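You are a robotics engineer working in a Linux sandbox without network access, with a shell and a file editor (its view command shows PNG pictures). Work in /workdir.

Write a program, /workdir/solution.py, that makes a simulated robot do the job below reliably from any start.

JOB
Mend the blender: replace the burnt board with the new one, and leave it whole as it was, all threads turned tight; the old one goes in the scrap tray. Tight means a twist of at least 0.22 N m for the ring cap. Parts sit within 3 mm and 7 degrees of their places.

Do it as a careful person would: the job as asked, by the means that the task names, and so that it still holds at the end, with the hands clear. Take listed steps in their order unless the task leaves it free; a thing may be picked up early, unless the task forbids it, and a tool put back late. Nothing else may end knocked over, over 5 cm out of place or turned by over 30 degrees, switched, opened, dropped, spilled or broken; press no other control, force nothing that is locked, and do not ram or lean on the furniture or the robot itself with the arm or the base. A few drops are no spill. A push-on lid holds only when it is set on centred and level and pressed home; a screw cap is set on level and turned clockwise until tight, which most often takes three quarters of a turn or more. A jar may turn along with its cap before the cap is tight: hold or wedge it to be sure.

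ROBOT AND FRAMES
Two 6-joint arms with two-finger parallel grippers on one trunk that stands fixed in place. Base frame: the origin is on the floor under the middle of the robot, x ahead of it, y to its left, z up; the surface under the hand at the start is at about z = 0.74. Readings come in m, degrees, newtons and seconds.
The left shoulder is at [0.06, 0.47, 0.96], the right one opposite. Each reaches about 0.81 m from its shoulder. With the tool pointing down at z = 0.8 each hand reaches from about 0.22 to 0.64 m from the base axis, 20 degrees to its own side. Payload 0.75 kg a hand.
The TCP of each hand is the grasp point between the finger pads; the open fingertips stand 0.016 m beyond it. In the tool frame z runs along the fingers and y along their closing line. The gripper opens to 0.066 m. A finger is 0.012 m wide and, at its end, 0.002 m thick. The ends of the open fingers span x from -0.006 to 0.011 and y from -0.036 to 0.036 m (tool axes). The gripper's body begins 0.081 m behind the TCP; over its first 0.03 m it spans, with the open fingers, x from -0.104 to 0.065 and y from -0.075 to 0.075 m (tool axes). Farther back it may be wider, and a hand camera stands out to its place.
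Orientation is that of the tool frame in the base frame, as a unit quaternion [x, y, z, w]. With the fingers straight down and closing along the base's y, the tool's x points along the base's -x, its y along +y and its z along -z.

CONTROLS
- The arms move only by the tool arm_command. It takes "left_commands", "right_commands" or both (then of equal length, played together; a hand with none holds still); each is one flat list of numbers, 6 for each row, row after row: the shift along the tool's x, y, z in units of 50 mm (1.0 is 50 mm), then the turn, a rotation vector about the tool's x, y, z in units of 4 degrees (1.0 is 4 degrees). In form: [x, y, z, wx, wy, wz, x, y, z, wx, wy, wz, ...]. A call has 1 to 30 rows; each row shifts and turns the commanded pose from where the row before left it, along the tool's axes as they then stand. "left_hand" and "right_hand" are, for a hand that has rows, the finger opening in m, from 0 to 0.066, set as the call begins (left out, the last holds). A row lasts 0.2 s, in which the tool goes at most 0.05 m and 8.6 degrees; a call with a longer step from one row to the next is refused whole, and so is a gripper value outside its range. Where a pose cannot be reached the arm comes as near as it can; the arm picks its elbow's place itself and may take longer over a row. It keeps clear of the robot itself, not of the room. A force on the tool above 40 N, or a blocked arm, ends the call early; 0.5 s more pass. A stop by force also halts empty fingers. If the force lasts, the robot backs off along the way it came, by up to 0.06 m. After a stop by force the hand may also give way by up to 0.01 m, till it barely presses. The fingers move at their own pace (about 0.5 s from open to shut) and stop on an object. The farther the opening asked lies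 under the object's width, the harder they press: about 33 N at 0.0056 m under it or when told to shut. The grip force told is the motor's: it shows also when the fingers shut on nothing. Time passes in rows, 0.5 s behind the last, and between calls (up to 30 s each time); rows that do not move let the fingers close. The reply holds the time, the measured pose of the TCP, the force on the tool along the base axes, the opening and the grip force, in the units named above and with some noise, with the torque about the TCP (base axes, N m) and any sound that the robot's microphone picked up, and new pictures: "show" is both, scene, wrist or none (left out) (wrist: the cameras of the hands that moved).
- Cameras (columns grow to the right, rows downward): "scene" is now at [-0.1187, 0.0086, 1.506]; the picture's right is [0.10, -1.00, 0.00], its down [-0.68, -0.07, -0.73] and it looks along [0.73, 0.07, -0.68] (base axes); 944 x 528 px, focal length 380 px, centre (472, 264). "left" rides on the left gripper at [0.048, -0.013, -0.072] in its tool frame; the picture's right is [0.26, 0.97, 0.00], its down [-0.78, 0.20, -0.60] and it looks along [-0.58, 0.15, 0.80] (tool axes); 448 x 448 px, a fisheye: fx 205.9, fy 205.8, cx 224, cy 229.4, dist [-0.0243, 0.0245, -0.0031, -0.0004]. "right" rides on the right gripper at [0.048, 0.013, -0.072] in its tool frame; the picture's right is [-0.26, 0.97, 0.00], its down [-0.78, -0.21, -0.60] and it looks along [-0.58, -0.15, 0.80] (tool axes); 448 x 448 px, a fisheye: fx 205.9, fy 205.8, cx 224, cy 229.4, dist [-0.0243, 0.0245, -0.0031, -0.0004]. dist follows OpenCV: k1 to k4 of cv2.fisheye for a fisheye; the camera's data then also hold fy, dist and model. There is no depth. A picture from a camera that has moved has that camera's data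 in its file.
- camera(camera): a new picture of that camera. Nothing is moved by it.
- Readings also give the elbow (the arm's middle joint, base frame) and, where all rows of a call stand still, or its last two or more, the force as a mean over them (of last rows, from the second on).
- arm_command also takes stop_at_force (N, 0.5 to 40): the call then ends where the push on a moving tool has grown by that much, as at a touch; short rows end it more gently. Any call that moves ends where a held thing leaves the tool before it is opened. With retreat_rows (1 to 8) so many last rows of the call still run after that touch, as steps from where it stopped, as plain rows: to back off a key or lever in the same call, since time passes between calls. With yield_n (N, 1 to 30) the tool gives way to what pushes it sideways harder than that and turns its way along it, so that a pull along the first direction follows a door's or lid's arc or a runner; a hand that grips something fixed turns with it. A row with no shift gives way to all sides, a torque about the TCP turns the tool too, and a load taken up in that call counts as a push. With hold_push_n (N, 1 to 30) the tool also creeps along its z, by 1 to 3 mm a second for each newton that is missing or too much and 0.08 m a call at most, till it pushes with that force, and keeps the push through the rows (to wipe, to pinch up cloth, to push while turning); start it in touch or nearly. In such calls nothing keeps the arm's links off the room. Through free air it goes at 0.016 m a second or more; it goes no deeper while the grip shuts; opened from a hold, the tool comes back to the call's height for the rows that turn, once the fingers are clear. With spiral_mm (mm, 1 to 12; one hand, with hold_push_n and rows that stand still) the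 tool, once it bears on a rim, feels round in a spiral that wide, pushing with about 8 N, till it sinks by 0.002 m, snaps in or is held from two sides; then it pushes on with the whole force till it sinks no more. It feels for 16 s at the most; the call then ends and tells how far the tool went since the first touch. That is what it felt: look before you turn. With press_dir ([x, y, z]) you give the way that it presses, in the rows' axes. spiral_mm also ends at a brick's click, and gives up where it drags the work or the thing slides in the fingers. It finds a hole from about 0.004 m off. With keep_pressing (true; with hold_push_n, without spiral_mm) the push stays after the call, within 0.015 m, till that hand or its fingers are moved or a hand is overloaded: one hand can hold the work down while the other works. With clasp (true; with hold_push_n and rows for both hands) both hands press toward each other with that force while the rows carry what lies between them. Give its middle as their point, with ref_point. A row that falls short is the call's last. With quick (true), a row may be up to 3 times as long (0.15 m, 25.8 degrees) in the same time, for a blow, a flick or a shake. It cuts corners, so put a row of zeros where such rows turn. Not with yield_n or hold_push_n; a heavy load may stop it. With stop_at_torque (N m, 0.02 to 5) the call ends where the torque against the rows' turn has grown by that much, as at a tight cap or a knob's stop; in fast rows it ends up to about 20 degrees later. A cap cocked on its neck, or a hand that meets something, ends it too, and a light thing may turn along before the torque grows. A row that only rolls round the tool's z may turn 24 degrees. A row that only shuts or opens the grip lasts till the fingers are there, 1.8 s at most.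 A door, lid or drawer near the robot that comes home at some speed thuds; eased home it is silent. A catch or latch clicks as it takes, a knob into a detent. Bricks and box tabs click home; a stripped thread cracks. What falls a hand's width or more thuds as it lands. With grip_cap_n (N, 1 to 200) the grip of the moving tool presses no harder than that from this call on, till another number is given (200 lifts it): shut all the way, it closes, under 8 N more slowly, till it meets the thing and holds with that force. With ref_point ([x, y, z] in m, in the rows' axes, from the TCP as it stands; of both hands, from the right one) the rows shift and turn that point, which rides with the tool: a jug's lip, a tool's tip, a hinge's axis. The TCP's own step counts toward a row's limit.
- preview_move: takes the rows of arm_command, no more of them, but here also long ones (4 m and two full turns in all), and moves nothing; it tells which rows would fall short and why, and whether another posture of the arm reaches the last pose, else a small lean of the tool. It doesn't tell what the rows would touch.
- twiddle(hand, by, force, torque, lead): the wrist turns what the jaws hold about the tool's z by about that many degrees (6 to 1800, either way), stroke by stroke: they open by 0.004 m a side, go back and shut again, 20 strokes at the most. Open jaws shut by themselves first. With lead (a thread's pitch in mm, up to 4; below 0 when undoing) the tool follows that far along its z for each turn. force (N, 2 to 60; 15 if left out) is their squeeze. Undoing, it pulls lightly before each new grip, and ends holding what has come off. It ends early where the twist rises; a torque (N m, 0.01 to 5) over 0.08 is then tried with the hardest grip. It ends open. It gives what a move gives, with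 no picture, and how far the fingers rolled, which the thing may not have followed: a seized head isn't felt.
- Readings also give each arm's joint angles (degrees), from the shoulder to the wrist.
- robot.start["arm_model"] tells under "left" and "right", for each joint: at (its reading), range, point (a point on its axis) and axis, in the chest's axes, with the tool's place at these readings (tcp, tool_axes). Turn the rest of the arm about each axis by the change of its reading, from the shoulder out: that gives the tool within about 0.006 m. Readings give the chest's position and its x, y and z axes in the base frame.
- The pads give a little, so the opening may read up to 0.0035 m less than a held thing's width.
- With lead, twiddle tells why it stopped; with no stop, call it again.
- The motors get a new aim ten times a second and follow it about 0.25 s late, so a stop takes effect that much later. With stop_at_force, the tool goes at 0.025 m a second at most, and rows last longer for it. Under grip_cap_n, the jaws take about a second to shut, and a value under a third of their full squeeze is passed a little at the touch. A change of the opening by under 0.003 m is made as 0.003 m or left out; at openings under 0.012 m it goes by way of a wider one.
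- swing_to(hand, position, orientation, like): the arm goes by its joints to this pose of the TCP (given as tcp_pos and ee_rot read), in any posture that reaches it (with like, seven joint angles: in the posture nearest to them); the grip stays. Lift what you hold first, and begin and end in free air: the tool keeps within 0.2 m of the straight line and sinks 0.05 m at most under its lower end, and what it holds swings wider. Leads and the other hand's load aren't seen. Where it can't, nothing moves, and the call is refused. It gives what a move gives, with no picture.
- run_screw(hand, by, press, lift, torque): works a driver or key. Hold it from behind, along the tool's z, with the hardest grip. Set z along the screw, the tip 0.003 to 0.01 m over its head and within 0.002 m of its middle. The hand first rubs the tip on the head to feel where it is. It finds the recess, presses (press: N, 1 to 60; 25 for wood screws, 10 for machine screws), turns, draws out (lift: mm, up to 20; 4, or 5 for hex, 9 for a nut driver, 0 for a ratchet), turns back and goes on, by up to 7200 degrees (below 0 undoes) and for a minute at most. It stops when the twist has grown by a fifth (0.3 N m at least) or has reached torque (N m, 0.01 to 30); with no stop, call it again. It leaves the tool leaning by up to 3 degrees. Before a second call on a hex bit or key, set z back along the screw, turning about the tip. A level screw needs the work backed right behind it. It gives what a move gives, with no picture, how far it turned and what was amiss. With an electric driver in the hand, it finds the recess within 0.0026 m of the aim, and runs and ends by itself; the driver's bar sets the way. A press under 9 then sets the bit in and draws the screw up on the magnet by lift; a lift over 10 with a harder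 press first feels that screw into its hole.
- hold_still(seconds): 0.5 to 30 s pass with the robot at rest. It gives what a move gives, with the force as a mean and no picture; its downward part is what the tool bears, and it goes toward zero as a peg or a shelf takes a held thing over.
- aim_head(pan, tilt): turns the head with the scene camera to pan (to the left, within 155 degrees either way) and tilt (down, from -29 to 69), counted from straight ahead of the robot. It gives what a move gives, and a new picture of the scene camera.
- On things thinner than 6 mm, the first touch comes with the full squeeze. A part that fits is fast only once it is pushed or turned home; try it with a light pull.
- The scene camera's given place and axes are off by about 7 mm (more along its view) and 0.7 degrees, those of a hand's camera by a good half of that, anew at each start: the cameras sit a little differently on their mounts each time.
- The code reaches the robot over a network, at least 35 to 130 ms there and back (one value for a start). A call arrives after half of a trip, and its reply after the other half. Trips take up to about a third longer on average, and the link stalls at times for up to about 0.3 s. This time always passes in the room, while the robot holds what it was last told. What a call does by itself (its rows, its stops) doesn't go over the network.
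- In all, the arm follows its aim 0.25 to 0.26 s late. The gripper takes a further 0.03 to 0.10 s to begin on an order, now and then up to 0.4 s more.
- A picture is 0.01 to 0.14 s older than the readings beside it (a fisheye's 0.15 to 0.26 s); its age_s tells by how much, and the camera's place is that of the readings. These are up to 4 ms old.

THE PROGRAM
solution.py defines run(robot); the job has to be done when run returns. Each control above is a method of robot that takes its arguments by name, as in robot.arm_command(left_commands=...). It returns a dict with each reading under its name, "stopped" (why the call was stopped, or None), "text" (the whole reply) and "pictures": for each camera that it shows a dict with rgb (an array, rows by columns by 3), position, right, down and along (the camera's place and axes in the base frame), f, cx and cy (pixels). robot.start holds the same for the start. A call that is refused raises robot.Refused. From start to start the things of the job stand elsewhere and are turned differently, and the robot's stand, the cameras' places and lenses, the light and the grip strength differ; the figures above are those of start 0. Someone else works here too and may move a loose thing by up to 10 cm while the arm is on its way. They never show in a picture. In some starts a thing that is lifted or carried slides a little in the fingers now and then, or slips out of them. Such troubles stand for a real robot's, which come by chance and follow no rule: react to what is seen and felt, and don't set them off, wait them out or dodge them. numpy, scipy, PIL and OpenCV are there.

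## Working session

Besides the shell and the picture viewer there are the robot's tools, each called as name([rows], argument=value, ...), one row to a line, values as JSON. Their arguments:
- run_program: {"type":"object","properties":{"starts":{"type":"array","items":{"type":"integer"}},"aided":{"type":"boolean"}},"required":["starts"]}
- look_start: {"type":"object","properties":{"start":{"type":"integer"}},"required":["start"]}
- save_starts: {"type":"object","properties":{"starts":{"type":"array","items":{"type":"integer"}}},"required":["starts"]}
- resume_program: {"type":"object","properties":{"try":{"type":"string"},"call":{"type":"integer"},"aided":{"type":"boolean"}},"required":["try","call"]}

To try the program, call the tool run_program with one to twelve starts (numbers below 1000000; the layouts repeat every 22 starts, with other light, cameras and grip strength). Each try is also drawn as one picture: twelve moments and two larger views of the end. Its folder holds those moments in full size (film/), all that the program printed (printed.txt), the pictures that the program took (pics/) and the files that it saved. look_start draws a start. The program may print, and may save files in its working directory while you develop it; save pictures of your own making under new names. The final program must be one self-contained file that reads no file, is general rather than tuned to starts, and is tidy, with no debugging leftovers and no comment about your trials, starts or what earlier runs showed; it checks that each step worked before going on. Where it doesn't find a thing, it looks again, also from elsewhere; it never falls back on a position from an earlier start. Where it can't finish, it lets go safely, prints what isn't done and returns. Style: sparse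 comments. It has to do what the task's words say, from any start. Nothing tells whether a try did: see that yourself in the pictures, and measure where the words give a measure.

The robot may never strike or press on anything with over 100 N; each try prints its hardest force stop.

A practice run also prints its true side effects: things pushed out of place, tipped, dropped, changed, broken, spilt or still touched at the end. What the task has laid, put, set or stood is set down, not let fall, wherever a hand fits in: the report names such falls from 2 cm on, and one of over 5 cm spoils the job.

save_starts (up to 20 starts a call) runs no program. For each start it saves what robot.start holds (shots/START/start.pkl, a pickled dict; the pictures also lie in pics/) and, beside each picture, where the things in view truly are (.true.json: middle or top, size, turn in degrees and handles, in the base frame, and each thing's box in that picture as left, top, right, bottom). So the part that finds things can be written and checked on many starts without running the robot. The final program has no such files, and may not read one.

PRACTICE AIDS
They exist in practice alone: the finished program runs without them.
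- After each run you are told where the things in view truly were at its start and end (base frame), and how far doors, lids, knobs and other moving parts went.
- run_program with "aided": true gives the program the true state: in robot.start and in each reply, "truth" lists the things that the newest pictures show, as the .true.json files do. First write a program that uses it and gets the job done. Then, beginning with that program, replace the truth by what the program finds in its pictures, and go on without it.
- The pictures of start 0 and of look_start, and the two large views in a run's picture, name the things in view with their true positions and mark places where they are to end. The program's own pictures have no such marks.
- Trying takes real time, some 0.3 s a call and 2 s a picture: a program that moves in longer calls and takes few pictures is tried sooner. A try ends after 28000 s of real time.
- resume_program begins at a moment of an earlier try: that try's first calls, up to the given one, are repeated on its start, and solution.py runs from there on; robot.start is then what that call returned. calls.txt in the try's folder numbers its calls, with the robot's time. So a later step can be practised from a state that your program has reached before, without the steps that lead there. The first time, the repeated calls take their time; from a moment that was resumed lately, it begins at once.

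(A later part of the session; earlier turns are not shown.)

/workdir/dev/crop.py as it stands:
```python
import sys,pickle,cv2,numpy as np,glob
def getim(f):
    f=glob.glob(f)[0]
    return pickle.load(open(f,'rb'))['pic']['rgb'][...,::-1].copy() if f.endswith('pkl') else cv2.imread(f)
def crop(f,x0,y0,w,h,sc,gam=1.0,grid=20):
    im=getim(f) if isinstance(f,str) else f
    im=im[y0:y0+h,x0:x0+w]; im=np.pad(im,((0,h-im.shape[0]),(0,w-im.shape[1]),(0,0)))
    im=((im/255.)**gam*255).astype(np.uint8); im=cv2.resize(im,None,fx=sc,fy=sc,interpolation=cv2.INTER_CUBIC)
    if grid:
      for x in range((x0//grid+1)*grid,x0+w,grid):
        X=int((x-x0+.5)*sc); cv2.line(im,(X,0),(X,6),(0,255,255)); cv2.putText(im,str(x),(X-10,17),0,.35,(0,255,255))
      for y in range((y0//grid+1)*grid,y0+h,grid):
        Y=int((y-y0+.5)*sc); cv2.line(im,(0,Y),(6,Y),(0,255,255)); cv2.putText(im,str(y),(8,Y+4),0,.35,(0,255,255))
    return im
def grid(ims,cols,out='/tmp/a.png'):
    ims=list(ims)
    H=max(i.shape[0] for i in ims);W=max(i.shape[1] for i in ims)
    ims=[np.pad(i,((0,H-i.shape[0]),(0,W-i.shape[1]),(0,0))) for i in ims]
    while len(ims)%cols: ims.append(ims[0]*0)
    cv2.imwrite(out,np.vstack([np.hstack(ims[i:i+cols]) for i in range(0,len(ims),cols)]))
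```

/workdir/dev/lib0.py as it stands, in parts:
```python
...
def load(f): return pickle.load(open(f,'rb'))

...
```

run_program(starts=[6,17])

```text
start 6: the program ran to its end; ended at 119 s after 114 calls; force stops 0; side effects: none; picture: runs/010_start6/film.png
truly, at the start (base frame, m): new board middle [0.481, 0.225, 0.744], turned 4.0 degrees; handle shell middle [0.42, 0.12, 0.903], turned -90.0 degrees; ring cap middle [0.42, 0.12, 0.947], turned -90.0 degrees; top knob middle [0.42, 0.12, 0.96], turned -90.0 degrees; scrap tray top [0.46, -0.18, 0.744], turned -90.0 degrees; blender body middle [0.42, 0.12, 0.854], turned -90.0 degrees; scrap tray middle [0.46, -0.18, 0.757], turned -90.0 degrees; board block middle [0.48, 0.32, 0.748], turned -90.0 degrees
truly, at the end (base frame, m): new board middle [0.481, 0.225, 0.744], turned 4.0 degrees; handle shell middle [0.42, 0.12, 0.903], turned -90.0 degrees; ring cap middle [0.42, 0.12, 0.947], turned -90.0 degrees; top knob middle [0.42, 0.12, 0.96], turned -90.0 degrees; scrap tray top [0.46, -0.18, 0.744], turned -90.0 degrees; board block middle [0.48, 0.32, 0.748], turned -90.0 degrees; blender body middle [0.42, 0.12, 0.854], turned -90.0 degrees; scrap tray middle [0.46, -0.18, 0.757], turned -90.0 degrees; leaflet middle [0.72, -0.077, 0.873], turned -86.0 degrees

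start 17: the program ran to its end; ended at 116 s after 114 calls; force stops 0; side effects: none; picture: runs/010_start17/film.png
truly, at the start (base frame, m): new board middle [0.364, -0.015, 0.744], turned 169.0 degrees; handle shell middle [0.37, 0.12, 0.903], turned -90.0 degrees; ring cap middle [0.37, 0.12, 0.947], turned -90.0 degrees; top knob middle [0.37, 0.12, 0.96], turned -90.0 degrees; scrap tray top [0.41, -0.18, 0.744], turned -90.0 degrees; blender body middle [0.37, 0.12, 0.854], turned -90.0 degrees; scrap tray middle [0.41, -0.18, 0.757], turned -90.0 degrees; board block middle [0.43, 0.32, 0.748], turned -90.0 degrees
truly, at the end (base frame, m): new board middle [0.364, -0.015, 0.744], turned 169.0 degrees; handle shell middle [0.37, 0.12, 0.903], turned -90.0 degrees; ring cap middle [0.37, 0.12, 0.947], turned -90.0 degrees; top knob middle [0.37, 0.12, 0.96], turned -90.0 degrees; scrap tray top [0.41, -0.18, 0.744], turned -90.0 degrees; board block middle [0.43, 0.32, 0.748], turned -90.0 degrees; blender body middle [0.37, 0.12, 0.854], turned -90.0 degrees; scrap tray middle [0.41, -0.18, 0.757], turned -90.0 degrees; leaflet middle [0.704, -0.043, 0.873], turned -93.0 degrees
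```

```bash
cd /workdir; python3 -c "import matplotlib" 2>&1; cat > dev/plot.py <<'EOF'
import numpy as np,cv2
COL=[(200,0,0),(0,0,220),(0,150,0),(200,0,200),(0,150,200),(100,100,100),(0,0,0),(200,200,0)]
def plot(series,title='',w=300,h=220,ylim=None):
    im=np.full((h,w,3),255,np.uint8);X=np.concatenate([s[0] for s in series]);Y=np.concatenate([s[1] for s in series])
    x0,x1=X.min(),X.max()+1e-9;y0,y1=ylim or (Y.min(),Y.max()+1e-9)
    f=lambda x,y:np.c_[35+(np.asarray(x)-x0)/(x1-x0)*(w-40),h-15-(np.asarray(y)-y0)/(y1-y0)*(h-30)].astype(np.int32)
    for y in np.linspace(y0,y1,5): a=f([x0,x1],[y,y]);cv2.polylines(im,[a],False,(220,220,220));cv2.putText(im,f'{y:.3g}',(0,int(a[0,1])+4),0,.33,(0,0,0))
    for s,c in zip(series,COL*5): cv2.polylines(im,[f(*s)],False,c,1,cv2.LINE_AA)
    cv2.putText(im,title,(40,10),0,.4,(0,0,0));cv2.putText(im,f'{x0:.3g}',(35,h-2),0,.33,(0,0,0));cv2.putText(im,f'{x1:.3g}',(w-35,h-2),0,.33,(0,0,0));return im
EOF
cd dev; python3 - <<'EOF'
from plot import *
from crop import grid
ims=[];sg=np.array([1,-1,1,1,1,1])
for s in(6,17):
    L=np.load(f'/workdir/runs/010_start{s}/log.npy');n=len(L)//2
    for j in range(6):
        ims.append(plot([(np.arange(n),L[k*n:k*n+n,a,1+j]-L[k*n:k*n+n,a,0]*sg[j]) for a in(0,1) for k in(0,1)],f's{s} j{j+1} meas-cmd deg',ylim=(-1.6,1.6)))
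    print(L[0,:,13:].round(),L[n,:,13:].round())
grid(ims,6)
EOF
```

```text
Traceback (most recent call last):
  File "<string>", line 1, in <module>
    import matplotlib
ModuleNotFoundError: No module named 'matplotlib'
[[ 25.   8.  91.   0.  81.   0.]
 [ 54.  29. 110.   0. -29.  -0.]] [[ 30.  14. 123.   0.  44.   0.]
 [ 27.  11. 107.   0.  62.  -0.]]
[[ 25.   8.  91.   0.  81.   0.]
 [ 54.  29. 110.   0. -29.  -0.]] [[ 30.  14. 123.   0.  44.   0.]
 [ 27.  11. 107.   0.  62.  -0.]]
```

View /tmp/a.png

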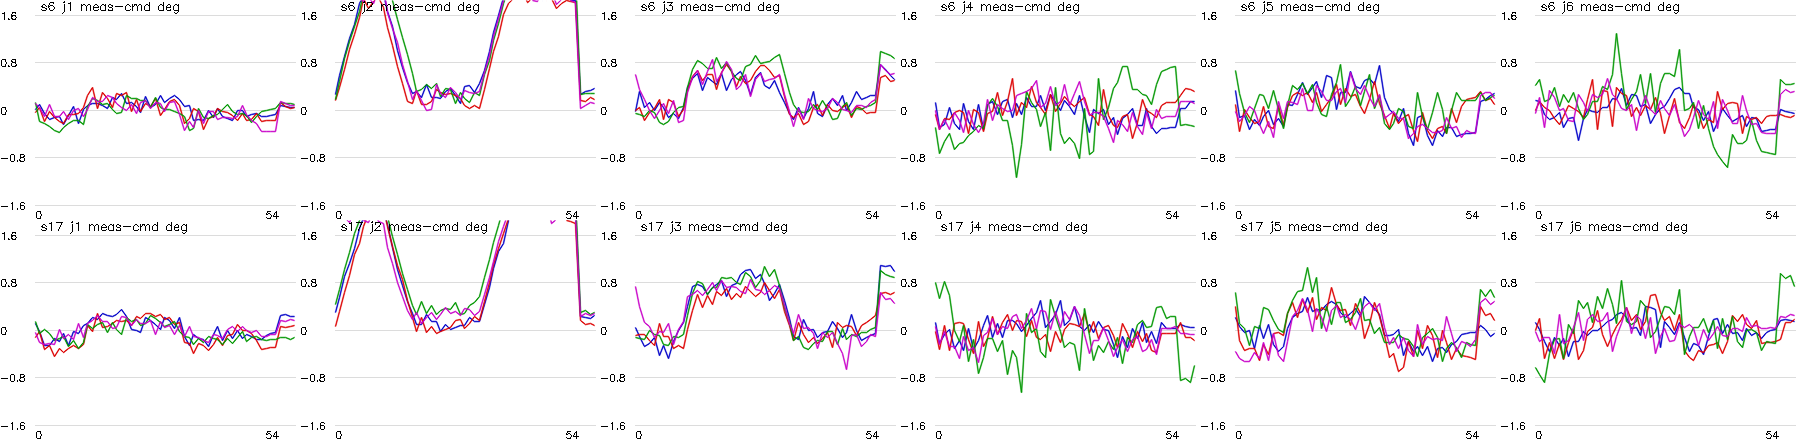

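```bash
cd /workdir; ls; ls dev runs; wc -l dev/*.py
```

```text
dev
pics
runs
shots
solution.py
start0
dev:
__pycache__
crop.py
finger.pkl
fit2.py
fit3.py
fit4.py
fit5.py
fit_finger.py
fit_obj.py
kin0.py
lib0.py
mont.py
plot.py
vis0.py

runs:
002_start1
003_start0
004_start0
005_start17
006_start6
007_start11
007_start17
007_start6
008_start6
009_start6
010_start17
010_start6
   20 dev/crop.py
   26 dev/fit2.py
   39 dev/fit3.py
    9 dev/fit4.py
   35 dev/fit5.py
   50 dev/fit_finger.py
   76 dev/fit_obj.py
   13 dev/kin0.py
   97 dev/lib0.py
   10 dev/mont.py
    9 dev/plot.py
   82 dev/vis0.py
  466 total
```

```bash
cd /workdir/dev; cat lib0.py; cat kin0.py; cat vis0.py
```

```text
import numpy as np, json, pickle
from scipy.spatial.transform import Rotation as Rot
np.set_printoptions(precision=4, suppress=True, linewidth=200)
DOWN = np.array([[-1.,0,0],[0,1,0],[0,0,-1]])
def rot(ax, deg): return Rot.from_euler(ax, deg, degrees=True).as_matrix()
def rv(R): return Rot.from_matrix(R).as_rotvec()
def mat(v): return Rot.from_rotvec(v).as_matrix()
class Dev:
    def __init__(s, robot):
        s.robot=robot; s.r=dict(robot.start); s.n=0; s.log=[]
    def up(s, r):
        s.r.update(r); return r
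    def pose(s,h): return np.array(s.r[h+'_tcp_pos']), Rot.from_quat(s.r[h+'_ee_rot']).as_matrix()
    def swing(s,h,p,R,**k):
        return s.up(s.robot.swing_to(hand=h,position=[float(x) for x in p],orientation=[float(x) for x in Rot.from_matrix(R).as_quat()],**k))
    def rows(s,h,rows,grip=None,**k):
        k[h+'_commands']=[float(x) for x in np.ravel(rows)]
        if grip is not None: k[h+'_hand']=float(grip)
        return s.up(s.robot.arm_command(**k))
    def rel(s,h,d,w=(0,0,0),step=0.02,astep=6,still=1,**k):
        p,R=s.pose(h); d=np.array(d,float); w=np.array(w,float)
        n=int(max(1,np.ceil(np.linalg.norm(d)/step),np.ceil(np.degrees(np.linalg.norm(w))/astep)))
        n=min(n,30-still); rows=[]
        for i in range(n):
            Ri=mat(w*i/n)@R
            rows.append(np.r_[Ri.T@d/n/0.05, np.degrees(Ri.T@w/n)/4])
        rows+= [np.zeros(6)]*still
        return s.rows(h,rows,**k)
    def goto(s,h,p,R,it=2,**k):
        for i in range(it):
            q,Q=s.pose(h)
            r=s.rel(h,np.array(p)-q,rv(R@Q.T),**k)
            if r['stopped']: break
        return r
    def grip(s,h,w,**k): return s.rows(h,np.zeros((3,6)),grip=w,**k)
    def pic(s,c,tag=''):
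        r=s.robot.camera(camera=c); s.r['truth']=r.get('truth')
        d=dict(pic=r['pictures'][c],cam=c,tag=tag,truth=r.get('truth'),read={k:v for k,v in s.r.items() if k not in('pictures','text','truth')})
        pickle.dump(d,open(f'p{s.n:03d}_{c}_{tag}.pkl','wb')); s.n+=1
        return r['pictures'][c]
    def truth(s,name):
        for t in s.r.get('truth') or []:
            if t['name']==name and 'centre' in t: return t
    def say(s,tag,h='left',names=()):
        p,R=s.pose(h); r=s.r
        print(tag,'t',r['t'],'p',p,'rv',np.round(np.degrees(rv(R@DOWN.T)),1),'F',r[h+'_wrist_force'],'T',r[h+'_wrist_torque'],'g',r[h+'_grip_width'],r[h+'_grip_force'],'stop',r['stopped'])
        for l in r['text'].split('\n'):
            if not l.startswith(('left_','right_','chest','head pan','t:','left joints','right joints')): print('     |',l)
        for n in names:
            t=s.truth(n)
            if t: print('     ',n,t['centre'],t['yaw'],t['tilt'],t['foot_top_z'])

def cam_of(pic): return np.array(pic['position'],float), np.array([pic['right'],pic['down'],pic['along']],float).T
def proj_c(pic,P):
    P=np.asarray(P,float)
    if pic.get('model')!='fisheye': return np.stack([pic['cx']+pic['f']*P[...,0]/P[...,2],pic['cy']+pic['f']*P[...,1]/P[...,2]],-1)
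    r=np.hypot(P[...,0],P[...,1])+1e-12; th=np.arctan2(r,P[...,2]); k=pic['dist']; t2=th*th
    d=th*(1+t2*(k[0]+t2*(k[1]+t2*(k[2]+t2*k[3]))))/r
    return np.stack([pic['cx']+pic['f']*d*P[...,0],pic['cy']+pic['fy']*d*P[...,1]],-1)
def proj(pic,P,cam=None):
    c,R=cam or cam_of(pic); return proj_c(pic,(np.asarray(P)-c)@R)
def ray_c(pic,uv):
    uv=np.asarray(uv,float); x=(uv[...,0]-pic['cx'])/pic['f']; y=(uv[...,1]-pic['cy'])/pic.get('fy',pic['f'])
    if pic.get('model')!='fisheye':
        v=np.stack([x,y,np.ones_like(x)],-1); return v/np.linalg.norm(v,axis=-1,keepdims=True)
    d=np.hypot(x,y)+1e-12; k=pic['dist']; th=d.copy()
    for i in range(8):
        t2=th*th; th=d/(1+t2*(k[0]+t2*(k[1]+t2*(k[2]+t2*k[3]))))
    return np.stack([np.sin(th)*x/d,np.sin(th)*y/d,np.cos(th)],-1)
def circle(c,r,n=60):
    a=np.linspace(0,2*np.pi,n); return np.array(c)+r*np.c_[np.cos(a),np.sin(a),0*a]
def rect(c,sx,sy,n=10):
    P=np.array([[1,1],[1,-1],[-1,-1],[-1,1],[1,1]])*[sx/2,sy/2]; t=np.linspace(0,1,n)[:,None]
    Q=np.vstack([P[i]*(1-t)+P[i+1]*t for i in range(4)]); return np.array(c)+np.c_[Q,0*Q[:,0]]
def draw(im,uv,sc,col=(0,0,255),off=(0,0)):
    import cv2
    cv2.polylines(im,[np.round(((uv-off+.5)*sc-.5)*16).astype(np.int32)],False,col,1,cv2.LINE_AA,4)
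def load(f): return pickle.load(open(f,'rb'))

def tilt_R(az,tilt,roll=0):
    """tool leaning so that it points outward along azimuth az; camera below/behind"""
    return rot('z',az)@rot('y',-tilt)@DOWN@rot('z',roll)

def settle(D,h,p,R,it=3):
    for i in range(it):
        q,Q=D.pose(h); e=np.array(p)-q; w=rv(R@Q.T)
        if i and np.linalg.norm(e)<.0006 and np.linalg.norm(w)<.006: break
        n=int(max(1,np.ceil(np.linalg.norm(e)/.02),np.ceil(np.degrees(np.linalg.norm(w))/6)))
        rows=[]
        for j in range(n):
            Ri=mat(w*j/n)@Q; rows.append(np.r_[Ri.T@e/n/0.05, np.degrees(Ri.T@w/n)/4])
        u=np.array([1.,1.,1.])/1.7*.004/.05; last=np.zeros(3)
        for j in range(8):
            cur=u*(-.75)**j*(j<7); rows.append(np.r_[cur-last,0,0,0]); last=cur
        rows.append(np.zeros(6))
        D.rows(h,rows)
        print('   settle',((D.pose(h)[0]-p)*1000).round(1),np.degrees(rv(D.pose(h)[1]@R.T)).round(1),D.r[h+'_wrist_force'])
from vis0 import *
LIM=np.radians([[-175,175],[-104,70],[2,178],[-175,175],[-105,126],[-175,175]])
def ik(h,p,R,ref):
    s=-1. if h=='left' else 1.
    w=p-R[:,2]*.1997-SH[h];a=np.arctan2(w[1],w[0]);r=np.hypot(w[0],w[1]);L1=np.hypot(.0596,.3);b=np.arctan2(.0596,.3)
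    c=(r*r+w[2]**2-L1*L1-.09)/(2*L1*.3);e=np.arccos(np.clip(c,-1,1))
    q2=np.arctan2(r,w[2])-np.arctan2(.3*np.sin(e),L1+.3*np.cos(e))-b;q3=e+b
    M=(mat([0,0,a])@mat([0,q2+q3,0])).T@R;q5=np.arccos(np.clip(M[2,2],-1,1));q4=np.arctan2(M[1,2],M[0,2]);q6=np.arctan2(M[2,1],-M[2,0])
    o=[np.array([s*a,q2,q3,s*x,y,s*z]) for x,y,z in((q4,q5,q6),(q4+np.pi,-q5,q6+np.pi))]
    o=[ref+(q-ref+np.pi)%(2*np.pi)-np.pi for q in o];return min(o,key=lambda q:abs(q-ref).sum())
def jread(D,h):
    p,R=D.pose(h);return ik(h,p,R,np.radians(np.delete(D.r[h+'_joint angles'],2)))
def row(a,b): return np.r_[a[1].T@(b[0]-a[0])/.05,np.degrees(rv(a[1].T@b[1]))/4]
import sys; sys.path.insert(0,'/workdir/dev')
from lib0 import *
import cv2,glob
from scipy.optimize import least_squares
from crop import crop,grid
SH={'left':np.array([.06,.47,.96]),'right':np.array([.06,-.47,.96])}
PTS=np.array([[0,0,0],[0,0,0],[.0596,0,.3],[.0596,0,.5],[.0596,0,.6],[.0596,0,.7]])
TCP0=np.array([.0596,0,.7997])
def axes(h):
    s=-1. if h=='left' else 1.
    return np.array([[0,0,s],[0,1,0],[0,1,0],[0,0,s],[0,1,0],[0,0,s]])
def fk(h,q,full=False):
    R=np.eye(3);t=np.zeros(3);ps=[];As=[]
    for a,p,x in zip(axes(h),PTS,q):
        ps.append(R@p+t+SH[h]);As.append(R@a)
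        Q=mat(a*x);t=R@(p-Q@p)+t;R=R@Q
    p=R@TCP0+t+SH[h]
    return (p,R,np.array(ps),np.array(As)) if full else (p,R)
MOUNT={}
for h,s in(('left',1),('right',-1)):
    C=np.array([[.2565*s,.9665,0],[-.7753,.2055*s,-.597],[-.577,.153*s,.802]]).T
    u,_,vt=np.linalg.svd(C);MOUNT[h]=(np.array([.048,-.013*s,-.0725]),u@vt)
class View:
    def __init__(s,d):
        s.pic=d['pic'];s.h=d['cam'];s.img=s.pic['rgb'].astype(np.float32);s.read=r=d['read'];s.truth=d.get('truth')
        if s.h!='scene':
            s.q=np.radians(np.delete(r[s.h+'_joint angles'],2));s.w=r[s.h+'_grip_width']
            s.p=np.array(r[s.h+'_tcp_pos']);s.R=Rot.from_quat(r[s.h+'_ee_rot']).as_matrix()
    def sample(s,uv,img=None):
        img=s.img if img is None else img
        sh=uv.shape[:-1];m=uv.reshape(sh[0],-1,2).astype(np.float32)
        o=cv2.remap(img,m[...,0],m[...,1],cv2.INTER_CUBIC,borderMode=cv2.BORDER_REPLICATE)
        return o.reshape(sh+img.shape[2:])
def seg(a,b,n):
    a=np.array(a,float);b=np.array(b,float);t=((np.arange(n)+.5)/n)[:,None]
    return a+(b-a)*t,np.tile((b-a)/np.linalg.norm(b-a),(n,1))
def rect_e(sx,sy,z,n=8,cut=0.0):
    o=[]
    for s in(1,-1):
        o+=[seg([s*sx/2,-s*(sy/2-cut),z],[s*sx/2,s*(sy/2-cut),z],n),seg([s*(sx/2-cut),s*sy/2,z],[-s*(sx/2-cut),s*sy/2,z],n)]
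    return cat(o)
def circ_e(r,z,n=36):
    a=(np.arange(n)+.5)*2*np.pi/n
    return np.c_[r*np.cos(a),r*np.sin(a),z+0*a],np.c_[-np.sin(a),np.cos(a),0*a]
def sil_e(r0,z0,r1,z1,c,n=8):
    t=(np.arange(n)+.5)/n;d=np.hypot(c[0],c[1]);a0=np.arctan2(c[1],c[0]);k=(r1-r0)/(z1-z0)
    b=np.arccos(np.clip((r0+k*(c[2]-z0))/d,-1,1));o=[]
    for s in(1,-1):
        u=np.array([np.cos(a0+s*b),np.sin(a0+s*b),0]);A=u*r0+[0,0,z0];B=u*r1+[0,0,z1]
        o.append(seg(A,B,n) if s>0 else seg(B,A,n))
    return cat(o)
def cat(o): return np.vstack([x[0] for x in o]),np.vstack([x[1] for x in o])
def hit_hull(c,P,N,d,eps=.0015):
    """segment c->P (shortened) meets convex {N x<=d}"""
    D=P-c;L=np.linalg.norm(D,axis=1);a=D@N.T;b=d-N@c
    with np.errstate(divide='ignore',invalid='ignore'): t=b/a
    lo=np.where(a<0,t,0).max(1).clip(0);hi=np.where(a>0,t,1).min(1)
    return np.minimum(hi,1-eps/L)-lo>1e-9
def box_h(sx,sy,z0,z1,m=0): return np.vstack([np.eye(3),-np.eye(3)]),np.array([sx/2,sy/2,z1,sx/2,sy/2,-z0])+m
def cone_h(r0,z0,r1,z1,m=0,n=32):
    a=np.arange(n)*2*np.pi/n;k=(r1-r0)/(z1-z0)
    return np.vstack([np.c_[np.cos(a),np.sin(a),-k+0*a],[0,0,1],[0,0,-1]]),np.r_[r0-k*z0+0*a,z1,-z0]+m
from scipy.spatial import ConvexHull
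def hull_h(P,m=0):
    e=ConvexHull(P).equations;return e[:,:3],-e[:,3]+m
def measure(v,uv,nrm,L,chan=None,sig=None,thr=6):
    s=np.arange(-L-1.5,L+1.51,.5);tan=nrm[:,::-1]*[1,-1]
    prof=sum(v.sample(uv[:,None]+s[None,:,None]*nrm[:,None]+k*tan[:,None]) for k in(-1,0,1))/3
    g=prof[:,2:]-prof[:,:-2];s=s[1:-1]
    G=np.linalg.norm(g,axis=2) if chan is None else np.maximum(g@chan,0)
    pk=(G[:,1:-1]>=G[:,2:])&(G[:,1:-1]>G[:,:-2])
    sc=np.where(pk,np.sqrt(G[:,1:-1])*np.exp(-.5*(s[1:-1]/(sig or L*.7))**2),0)
    i=sc.argmax(1)+1;k=np.arange(len(uv));a,b,c=G[k,i-1],G[k,i],G[k,i+1]
    off=s[i]+.25*(a-c)/np.minimum(a-2*b+c,-1e-6);ok=(sc.max(1)>0)&(b>thr)
    return off,ok,b,g[k,i].sum(1)/np.sqrt(3)/(np.linalg.norm(g[k,i],axis=1)+1e-6)
def normals(v,Pc,Tc):
    uv=proj_c(v.pic,Pc);t=proj_c(v.pic,Pc+Tc*1e-4)-uv;t/=np.linalg.norm(t,axis=1,keepdims=True)+1e-12
    return uv,t[:,::-1]*[-1,1]
def inside(v,uv,m=6):
    H,W=v.img.shape[:2];ok=(uv[:,0]>m)&(uv[:,0]<W-m)&(uv[:,1]>m)&(uv[:,1]<H-m)
    if v.h!='scene': ok&=np.hypot(uv[:,0]-224,uv[:,1]-229.4)<228-m
    return ok
```

View /workdir/start0/pics/000_scene.png

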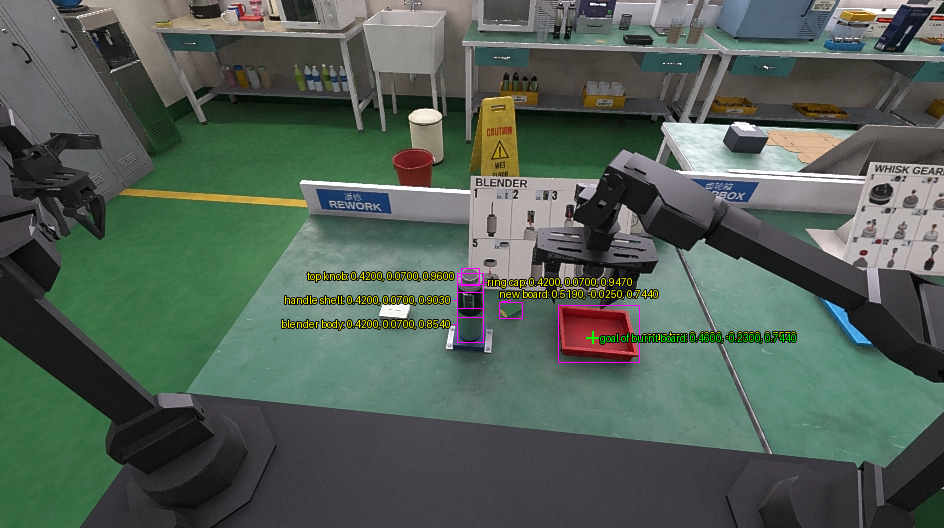

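```bash
cd /workdir/dev; cat fit_obj.py fit_finger.py fit2.py crop.py mont.py; cat ../runs/008_start6/calls.txt | cut -c1-220; ls ../runs/006_start6 ../runs/006_start6/pics
```

```text
from vis0 import *
from fit_finger import fpts
FX,FM=pickle.load(open('/workdir/dev/finger.pkl','rb'))
S=dict(px=.078,py=.11,pz=.746,bx=.078,by=.078,bz=.77,tx=.128,ty=.168,tz=.775,tix=.112,tiy=.152,kx=.044,ky=.07,kz=.757,sr0=.0275,sz0=.866,sr1=.024,sz1=.941,rr=.025,rz=.953,kr=.0145,kz2=.967)
def model(S,c):
    """edges in blender frame (z absolute); c camera position in that frame"""
    T=np.array([.04,-.3,0]);K=np.array([.06,.2,0]);sh=lambda e,o:(e[0]+o,e[1])
    E=[rect_e(S['px'],S['py'],S['pz'],8),rect_e(S['bx'],S['by'],S['bz'],8,.004),sh(rect_e(S['tx'],S['ty'],S['tz'],10,.004),T),sh(rect_e(S['tix'],S['tiy'],S['tz'],8,.004),T),
       sh(rect_e(S['kx'],S['ky'],S['kz'],6,.004),K),sil_e(S['sr0'],S['sz0'],S['sr1'],S['sz1'],c),circ_e(S['sr0'],S['sz0']),circ_e(S['rr'],S['rz']),circ_e(S['kr'],S['kz2'])]
    P,Tn=cat(E);return P,Tn,np.concatenate([[i]*len(e[0]) for i,e in enumerate(E)])
def occl(S): return [box_h(S['bx'],S['by'],.74,S['bz'],-.0003),cone_h(.0275,.75,.0275,.866,-.0005),cone_h(S['sr0'],S['sz0'],S['sr1'],S['sz1'],-.0005),cone_h(.025,.941,.025,.953,-.0005),cone_h(.019,.953,.019,.967,-.0005)]
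def finger_hulls(w):
    F=np.array([[.0075,0,.0165],[-.003,0,.0165],[.0075,.002,.0165],[-.003,.002,.0165],[.016,.02,-.025],[-.018,.02,-.025],[-.026,.005,-.05],[.018,.005,-.05],[.02,.045,-.04],[-.02,.045,-.04],[.02,.045,-.07],[-.03,.005,-.07],[.02,.005,-.07]])
    return [hull_h((F+[0,w/2,0])*[1,s,1],.0015) for s in(1,-1)]
def masks(v):
    im=cv2.GaussianBlur(v.img,(0,0),.8);r,g,b=im[...,0],im[...,1],im[...,2]
    return (r>1.25*g+15)&(r>1.2*b),(b>1.08*g+3)&(b>1.2*r+3)
def campose(v,x):
    """x: 6 joint offsets"""
    p,R=fk(v.h,v.q+x[:6]);p0,R0=fk(v.h,v.q);dR=R@R0.T;R=dR@v.R;p=v.p+p-p0
    c,C=MOUNT[v.h];return p+R@(c+v.m[:3]),R@mat(v.m[3:6])@C
def visible(v,P,cam,B,S=S):
    c,C=cam;ok=inside(v,proj(v.pic,P+B,cam))
    for N,d in occl(S): ok&=~hit_hull(c-B,P,N,d)
    cm,Cm=MOUNT[v.h];cm=cm+v.m[:3];Pt=((P+B-c)@C)@(mat(v.m[3:6])@Cm).T+cm
    for N,d in finger_hulls(v.w): ok&=~hit_hull(cm,Pt,N,d)
    return ok
def init(views,B):
    g=np.stack(np.meshgrid(np.linspace(-.5,.5,5),np.linspace(-.5,.5,5)),-1).reshape(-1,2)
    Pr=np.c_[g*[.12,.16]+[.04,-.3],0*g[:,0]+.775];Pb=np.c_[g*.072,0*g[:,0]+.77];Pb=Pb[np.hypot(*Pb[:,:2].T)>.032]
    for v in views: v.dt=[cv2.distanceTransform((~m).astype(np.uint8),cv2.DIST_L2,5) for m in masks(v)]
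    x=np.zeros(6)
    for it in range(3):
        vis=[[visible(v,P,campose(v,x),B) for P in(Pr,Pb)] for v in views]
        def res(x):
            o=[x/.05]
            for v,ok in zip(views,vis):
                cam=campose(v,x)
                for P,dt,k in zip((Pr,Pb),v.dt,ok):
                    from scipy.ndimage import map_coordinates
                    if k.any(): o.append(map_coordinates(dt,proj(v.pic,P[k]+B,cam).T[::-1],order=1,mode='nearest'))
            return np.concatenate(o)
        r=least_squares(res,x,loss='cauchy',f_scale=(15,6,3)[it],diff_step=None);x=r.x;print(np.degrees(x),np.mean(r.fun))
    for v in views: v.cam=campose(v,x);v.cam0=v.cam;v.B=B
def observe(v,S,L):
    P,T,k=model(S,v.cam[0]-v.B);c,C=v.cam;uv,n=normals(v,(P+v.B-c)@C,T@C);ok=visible(v,P,v.cam,v.B,S)
    off,good,b,pol=measure(v,uv,n,L,thr=10);v.ob=(uv+off[:,None]*n,n,ok&good,k,pol)
def resid(v,S,cam):
    P,T,k=model(S,v.cam[0]-v.B);u,n,ok,k,pol=v.ob
    return ((proj(v.pic,P+v.B,cam)-u)*n).sum(1)[ok]
def step(v,d): return v.cam[0]+d[:3],mat(d[3:])@v.cam[1]
def fitview(v,S,f):
    r=least_squares(lambda d:np.r_[resid(v,S,step(v,d)),d/.02],np.zeros(6),loss='cauchy',f_scale=f,x_scale=.001);v.cam=step(v,r.x);return np.median(abs(r.fun))
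def fitshape(views,S,free,f):
    H=np.eye(len(free))*1e4;g=np.zeros(len(free))
    for v in views:
        r=resid(v,S,v.cam);w=1/(1+(r/f)**2)
        Js=np.array([(resid(v,{**S,k:S[k]+1e-5},v.cam)-r)/1e-5 for k in free]).T
        Jp=np.array([(resid(v,S,step(v,e*1e-5))-r)/1e-5 for e in np.eye(6)]).T
        A=np.linalg.inv(Jp.T*w@Jp+np.eye(6)*2500);Wm=Js.T*w@Jp
        H+=Js.T*w@Js-Wm@A@Wm.T;g+=Js.T*w@r-Wm@A@(Jp.T*w@r)
    for k,d in zip(free,-np.linalg.solve(H,g)): S[k]+=d
def show(v,S,sc=2,box=(40,20,370,260)):
    im=crop(v.pic['rgb'][...,::-1],*box,sc,grid=0);P,T,k=model(S,v.cam[0]-v.B);ok=visible(v,P,v.cam,v.B,S)
    for u in proj(v.pic,P+v.B,v.cam)[ok]: cv2.circle(im,tuple(np.int32((u-box[:2]+.5)*sc*16-8)),14,(255,0,255),-1,cv2.LINE_AA,4)
    return im
def loadset(pats,key,B):
    vs=[]
    for pat in pats:
        for f in sorted(glob.glob(pat)):
            v=View(load(f));v.m=FM[key].copy();v.m[0]+=.0016;v.name=f;vs.append(v)
    init(vs,np.array(B));return vs
if __name__=='__main__':
    A=loadset(['/workdir/runs/006_start6/p00[1-8]*','/workdir/runs/007_start6/*left_[atd]*'],'6left',[.42,.12,0])
    grid([show(A[i],S) for i in(0,1,3,7,13,15)],3)
    pickle.dump(A,open('/tmp/A.pkl','wb'))
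from vis0 import *
from scipy.sparse import lil_matrix
def fedges(x):
    A=x[0:3];B=x[3:6];kf,kfy,kx,ky=x[6:10]
    return cat([seg(A+(B-A)*.12,B+(A-B)*.12,8), seg(B+np.array([-kf,kfy,-1])*.002,B+np.array([-kf,kfy,-1])*.04,16), seg(A+[0,x[10],0]+np.array([kx,ky,-1])*.022,A+[0,x[10],0]+np.array([kx,ky,-1])*.002,12)])
def fpts(v,x,m):
    P,T=fedges(x);P=np.vstack([(P+[0,v.w/2,0])*[1,s,1] for s in(1,-1)]);T=np.vstack([T*[s,1,s] for s in(1,-1)])
    c,C=MOUNT[v.h];C=mat(m[3:6])@C;return (P-c-m[:3])@C,T@C
if __name__=='__main__':
  views=[]
  for s in range(20):
    d=pickle.load(open(f'/workdir/shots/{s}/start.pkl','rb'))
    for h in('left','right'): views.append((f'{s}{h}',View(dict(pic=d['pictures'][h],cam=h,read=d))))
  for s in(6,17,11):
    for f in sorted(glob.glob(f'/workdir/runs/007_start{s}/p0*_g.pkl')):
        v=View(load(f))
        if v.w>.015: views.append((f'{s}{v.h}',v))
  keys=sorted({k for k,v in views})
  x=np.array([.006,0,.016,-.006,0,.016,.15,.04,.2,.42,.001]);M={k:np.zeros(7) for k in keys}
  for k,v in views[:40]:
    g=cv2.GaussianBlur(np.log(v.img[...,1]+10),(0,0),1.5);best=(-1e9,)
    for dz in np.arange(-.008,.0081,.002):
     for dx in np.arange(-.008,.0081,.001):
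      for dy in np.arange(-.008,.0081,.001):
        m=np.array([dx,dy,dz,0,0,0,0]);uv,n=normals(v,*fpts(v,x,m))
        sc=np.clip(v.sample((uv+2*n)[:,None],g)-v.sample((uv-2*n)[:,None],g),-.5,.5).mean()
        if sc>best[0]: best=(sc,m)
    M[k]=best[1]
  nx=len(x)
  for it,L in enumerate((6,5,3,2,2)):
    ob=[]
    for k,v in views:
        uv,n=normals(v,*fpts(v,x,M[k]));off,ok,b,pol=measure(v,uv,n,L,np.array([0,1,0.]),thr=10)
        if v.w<.045: ok[36+8:36+24]=False
        ob.append((uv+off[:,None]*n,n,ok))
    def res(z):
        o=[];mm={k:z[nx+7*i:nx+7+7*i] for i,k in enumerate(keys)}
        for (k,v),(u,n,ok) in zip(views,ob): o.append(((((proj_c(v.pic,fpts(v,z[:nx],mm[k])[0])-u)*n).sum(1))[ok]+mm[k][6])/.4)
        return np.r_[np.concatenate(o),(z[nx:].reshape(-1,7)/[.003,.003,.003,.004,.004,.004,.2]).ravel()]
    r=least_squares(res,np.r_[x,np.ravel([M[k] for k in keys])],loss='soft_l1',x_scale='jac',max_nfev=6)
    x=r.x[:nx];M={k:r.x[nx+7*i:nx+7+7*i] for i,k in enumerate(keys)};print(x,np.median(abs(r.fun))*.4)
  A=np.array([M[k] for k in keys]);
  for h in('left','right'):
    i=[h in k for k in keys];print(h,A[i].mean(0)*1000,A[i].std(0)*1000)
  ims=[]
  for k,v in views[40:46]+views[-3:]:
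    im=crop(v.pic['rgb'][...,::-1],120,150,200,130,3,grid=0)
    for u in proj_c(v.pic,fpts(v,x,M[k])[0]): cv2.circle(im,tuple(np.int32((u-[120,150]+.5)*3)),1,(0,0,255),-1)
    ims.append(im)
  grid(ims,3);pickle.dump((x,M),open('/workdir/dev/finger.pkl','wb'));print(np.round(x,5).tolist())
from fit_obj import *
A=pickle.load(open('/tmp/A.pkl','rb'))
S.update(px=.073,py=.105,bx=.073,by=.073,bz=.768,tx=.12,ty=.16,tix=.106,tiy=.146,kr=.016)
def search(v,S,n=1500,amp=1.):
    rng=np.random.default_rng(0)
    P,T,k=model(S,v.cam[0]-v.B);ok=visible(v,P,v.cam,v.B,S);P=P[ok]+v.B;T=T[ok]
    for blur,a in((3,1),(2,.5),(1.2,.25)):
        im=cv2.GaussianBlur(v.img,(0,0),blur);gx=cv2.Sobel(im,-1,1,0)*blur;gy=cv2.Sobel(im,-1,0,1)*blur
        c,C=v.cam;uv,nr=normals(v,(P-c)@C,T@C);best=-1;d=np.zeros(6)
        for g in range(5):
            D=d+rng.normal(size=(n//5,6))*a*amp*np.r_[[.004]*3,[.015]*3]*.7**g;D[0]=d
            U=np.array([proj(v.pic,P,step(v,x)) for x in D])
            G=np.linalg.norm(v.sample(U,gx)*nr[:,:1]+v.sample(U,gy)*nr[:,1:],axis=2);sc=np.sqrt(G).mean(1)
            d=D[np.argsort(-sc)[:6]].mean(0)
        v.cam=step(v,d)
if __name__=='__main__':
  free=[k for k in S if k not in('tz','kz','sz1','kz2','sz0','rz')]
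  for v in A: search(v,S)
  for L,f in((4,1.5),(3,1),(3,.7),(2.5,.5),(2,.4),(2,.4)):
    for v in A: observe(v,S,L)
    for i in range(3):
        m=[fitview(v,S,f) for v in A];fitshape(A,S,free,f)
    print(np.round(np.median(m),2),{k:round(float(x),4) for k,x in S.items()})
  print(np.round(m,2))
  grid([show(A[i],S) for i in(0,1,3,7,13,15)],3)
  pickle.dump((A,S),open('/tmp/A2.pkl','wb'))
import sys,pickle,cv2,numpy as np,glob
def getim(f):
    f=glob.glob(f)[0]
    return pickle.load(open(f,'rb'))['pic']['rgb'][...,::-1].copy() if f.endswith('pkl') else cv2.imread(f)
def crop(f,x0,y0,w,h,sc,gam=1.0,grid=20):
    im=getim(f) if isinstance(f,str) else f
    im=im[y0:y0+h,x0:x0+w]; im=np.pad(im,((0,h-im.shape[0]),(0,w-im.shape[1]),(0,0)))
    im=((im/255.)**gam*255).astype(np.uint8); im=cv2.resize(im,None,fx=sc,fy=sc,interpolation=cv2.INTER_CUBIC)
    if grid:
      for x in range((x0//grid+1)*grid,x0+w,grid):
        X=int((x-x0+.5)*sc); cv2.line(im,(X,0),(X,6),(0,255,255)); cv2.putText(im,str(x),(X-10,17),0,.35,(0,255,255))
      for y in range((y0//grid+1)*grid,y0+h,grid):
        Y=int((y-y0+.5)*sc); cv2.line(im,(0,Y),(6,Y),(0,255,255)); cv2.putText(im,str(y),(8,Y+4),0,.35,(0,255,255))
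    return im
def grid(ims,cols,out='/tmp/a.png'):
    ims=list(ims)
    H=max(i.shape[0] for i in ims);W=max(i.shape[1] for i in ims)
    ims=[np.pad(i,((0,H-i.shape[0]),(0,W-i.shape[1]),(0,0))) for i in ims]
    while len(ims)%cols: ims.append(ims[0]*0)
    cv2.imwrite(out,np.vstack([np.hstack(ims[i:i+cols]) for i in range(0,len(ims),cols)]))
import sys,glob,pickle,cv2,numpy as np
# usage: mont.py out cols scale files...
out,cols,sc=sys.argv[1],int(sys.argv[2]),float(sys.argv[3]); ims=[]
for f in sys.argv[4:]:
    im=pickle.load(open(f,'rb'))['pic']['rgb'][...,::-1].copy() if f.endswith('pkl') else cv2.imread(f)
    if im.shape[1]!=448: im=cv2.resize(im,(448,int(448*im.shape[0]/im.shape[1])),interpolation=cv2.INTER_AREA); im=np.pad(im,((0,448-im.shape[0]),(0,0),(0,0)))
    im=cv2.resize(im,None,fx=sc,fy=sc,interpolation=cv2.INTER_CUBIC)
    cv2.putText(im,f.split('/')[-1][:-4],(2,14),0,0.5,(0,255,255),1); ims.append(im)
while len(ims)%cols: ims.append(ims[0]*0)
cv2.imwrite(out,np.vstack([np.hstack(ims[i:i+cols]) for i in range(0,len(ims),cols)]))
1 1.7 s swing_to
2 2.9 s aim_head
3 5.4 s swing_to
4 6.8 s swing_to
5 9.6 s arm_command
6 12.2 s arm_command
7 14.8 s arm_command
8 14.9 s camera
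9 15.0 s camera
10 17.8 s arm_command
11 20.3 s arm_command
12 22.9 s arm_command
13 23.0 s camera
14 25.0 s arm_command
15 25.1 s camera
16 25.2 s camera
17 26.4 s arm_command
18 27.6 s arm_command
19 28.8 s arm_command
20 29.9 s arm_command
21 30.0 s camera
22 31.2 s arm_command
23 32.4 s arm_command
24 33.6 s arm_command
25 34.8 s arm_command
26 35.0 s camera
27 35.1 s camera
../runs/006_start6:
calls.txt
film
film.png
p000_scene_.pkl
p001_left_a.pkl
p002_left_a.pkl
p003_left_a.pkl
p004_left_a.pkl
p005_left_a.pkl
p006_left_a.pkl
p007_left_a.pkl
p008_left_a.pkl
p009_left_blk.pkl
p010_left_blk.pkl
p011_left_blk.pkl
p012_left_blk.pkl
p013_left_blk.pkl
p014_left_top.pkl
p015_left_top.pkl
p016_left_top.pkl
p017_left_top.pkl
p018_left_top.pkl
p019_right_tray.pkl
p020_right_tray.pkl
p021_right_tray.pkl
p022_right_tray.pkl
p023_right_a.pkl
p024_right_a.pkl
p025_right_a.pkl
p026_right_a.pkl
pics
printed.txt
solution.py

../runs/006_start6/pics:
000_left.json
000_left.png
000_right.json
000_right.png
000_scene.json
000_scene.png
003_scene.json
003_scene.png
004_scene.json
004_scene.png
007_left.json
007_left.png
010_left.json
010_left.png
014_left.json
014_left.png
017_left.json
017_left.png
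021_left.json
021_left.png
024_left.json
024_left.png
027_left.json
027_left.png
031_left.json
031_left.png
034_left.json
034_left.png
038_left.json
038_left.png
041_left.json
041_left.png
045_left.json
045_left.png
048_left.json
048_left.png
052_left.json
052_left.png
055_left.json
055_left.png
059_left.json
059_left.png
062_left.json
062_left.png
066_left.json
066_left.png
071_right.json
071_right.png
074_right.json
074_right.png
078_right.json
078_right.png
081_right.json
081_right.png
085_right.json
085_right.png
088_right.json
088_right.png
091_right.json
091_right.png
095_right.json
095_right.png
```

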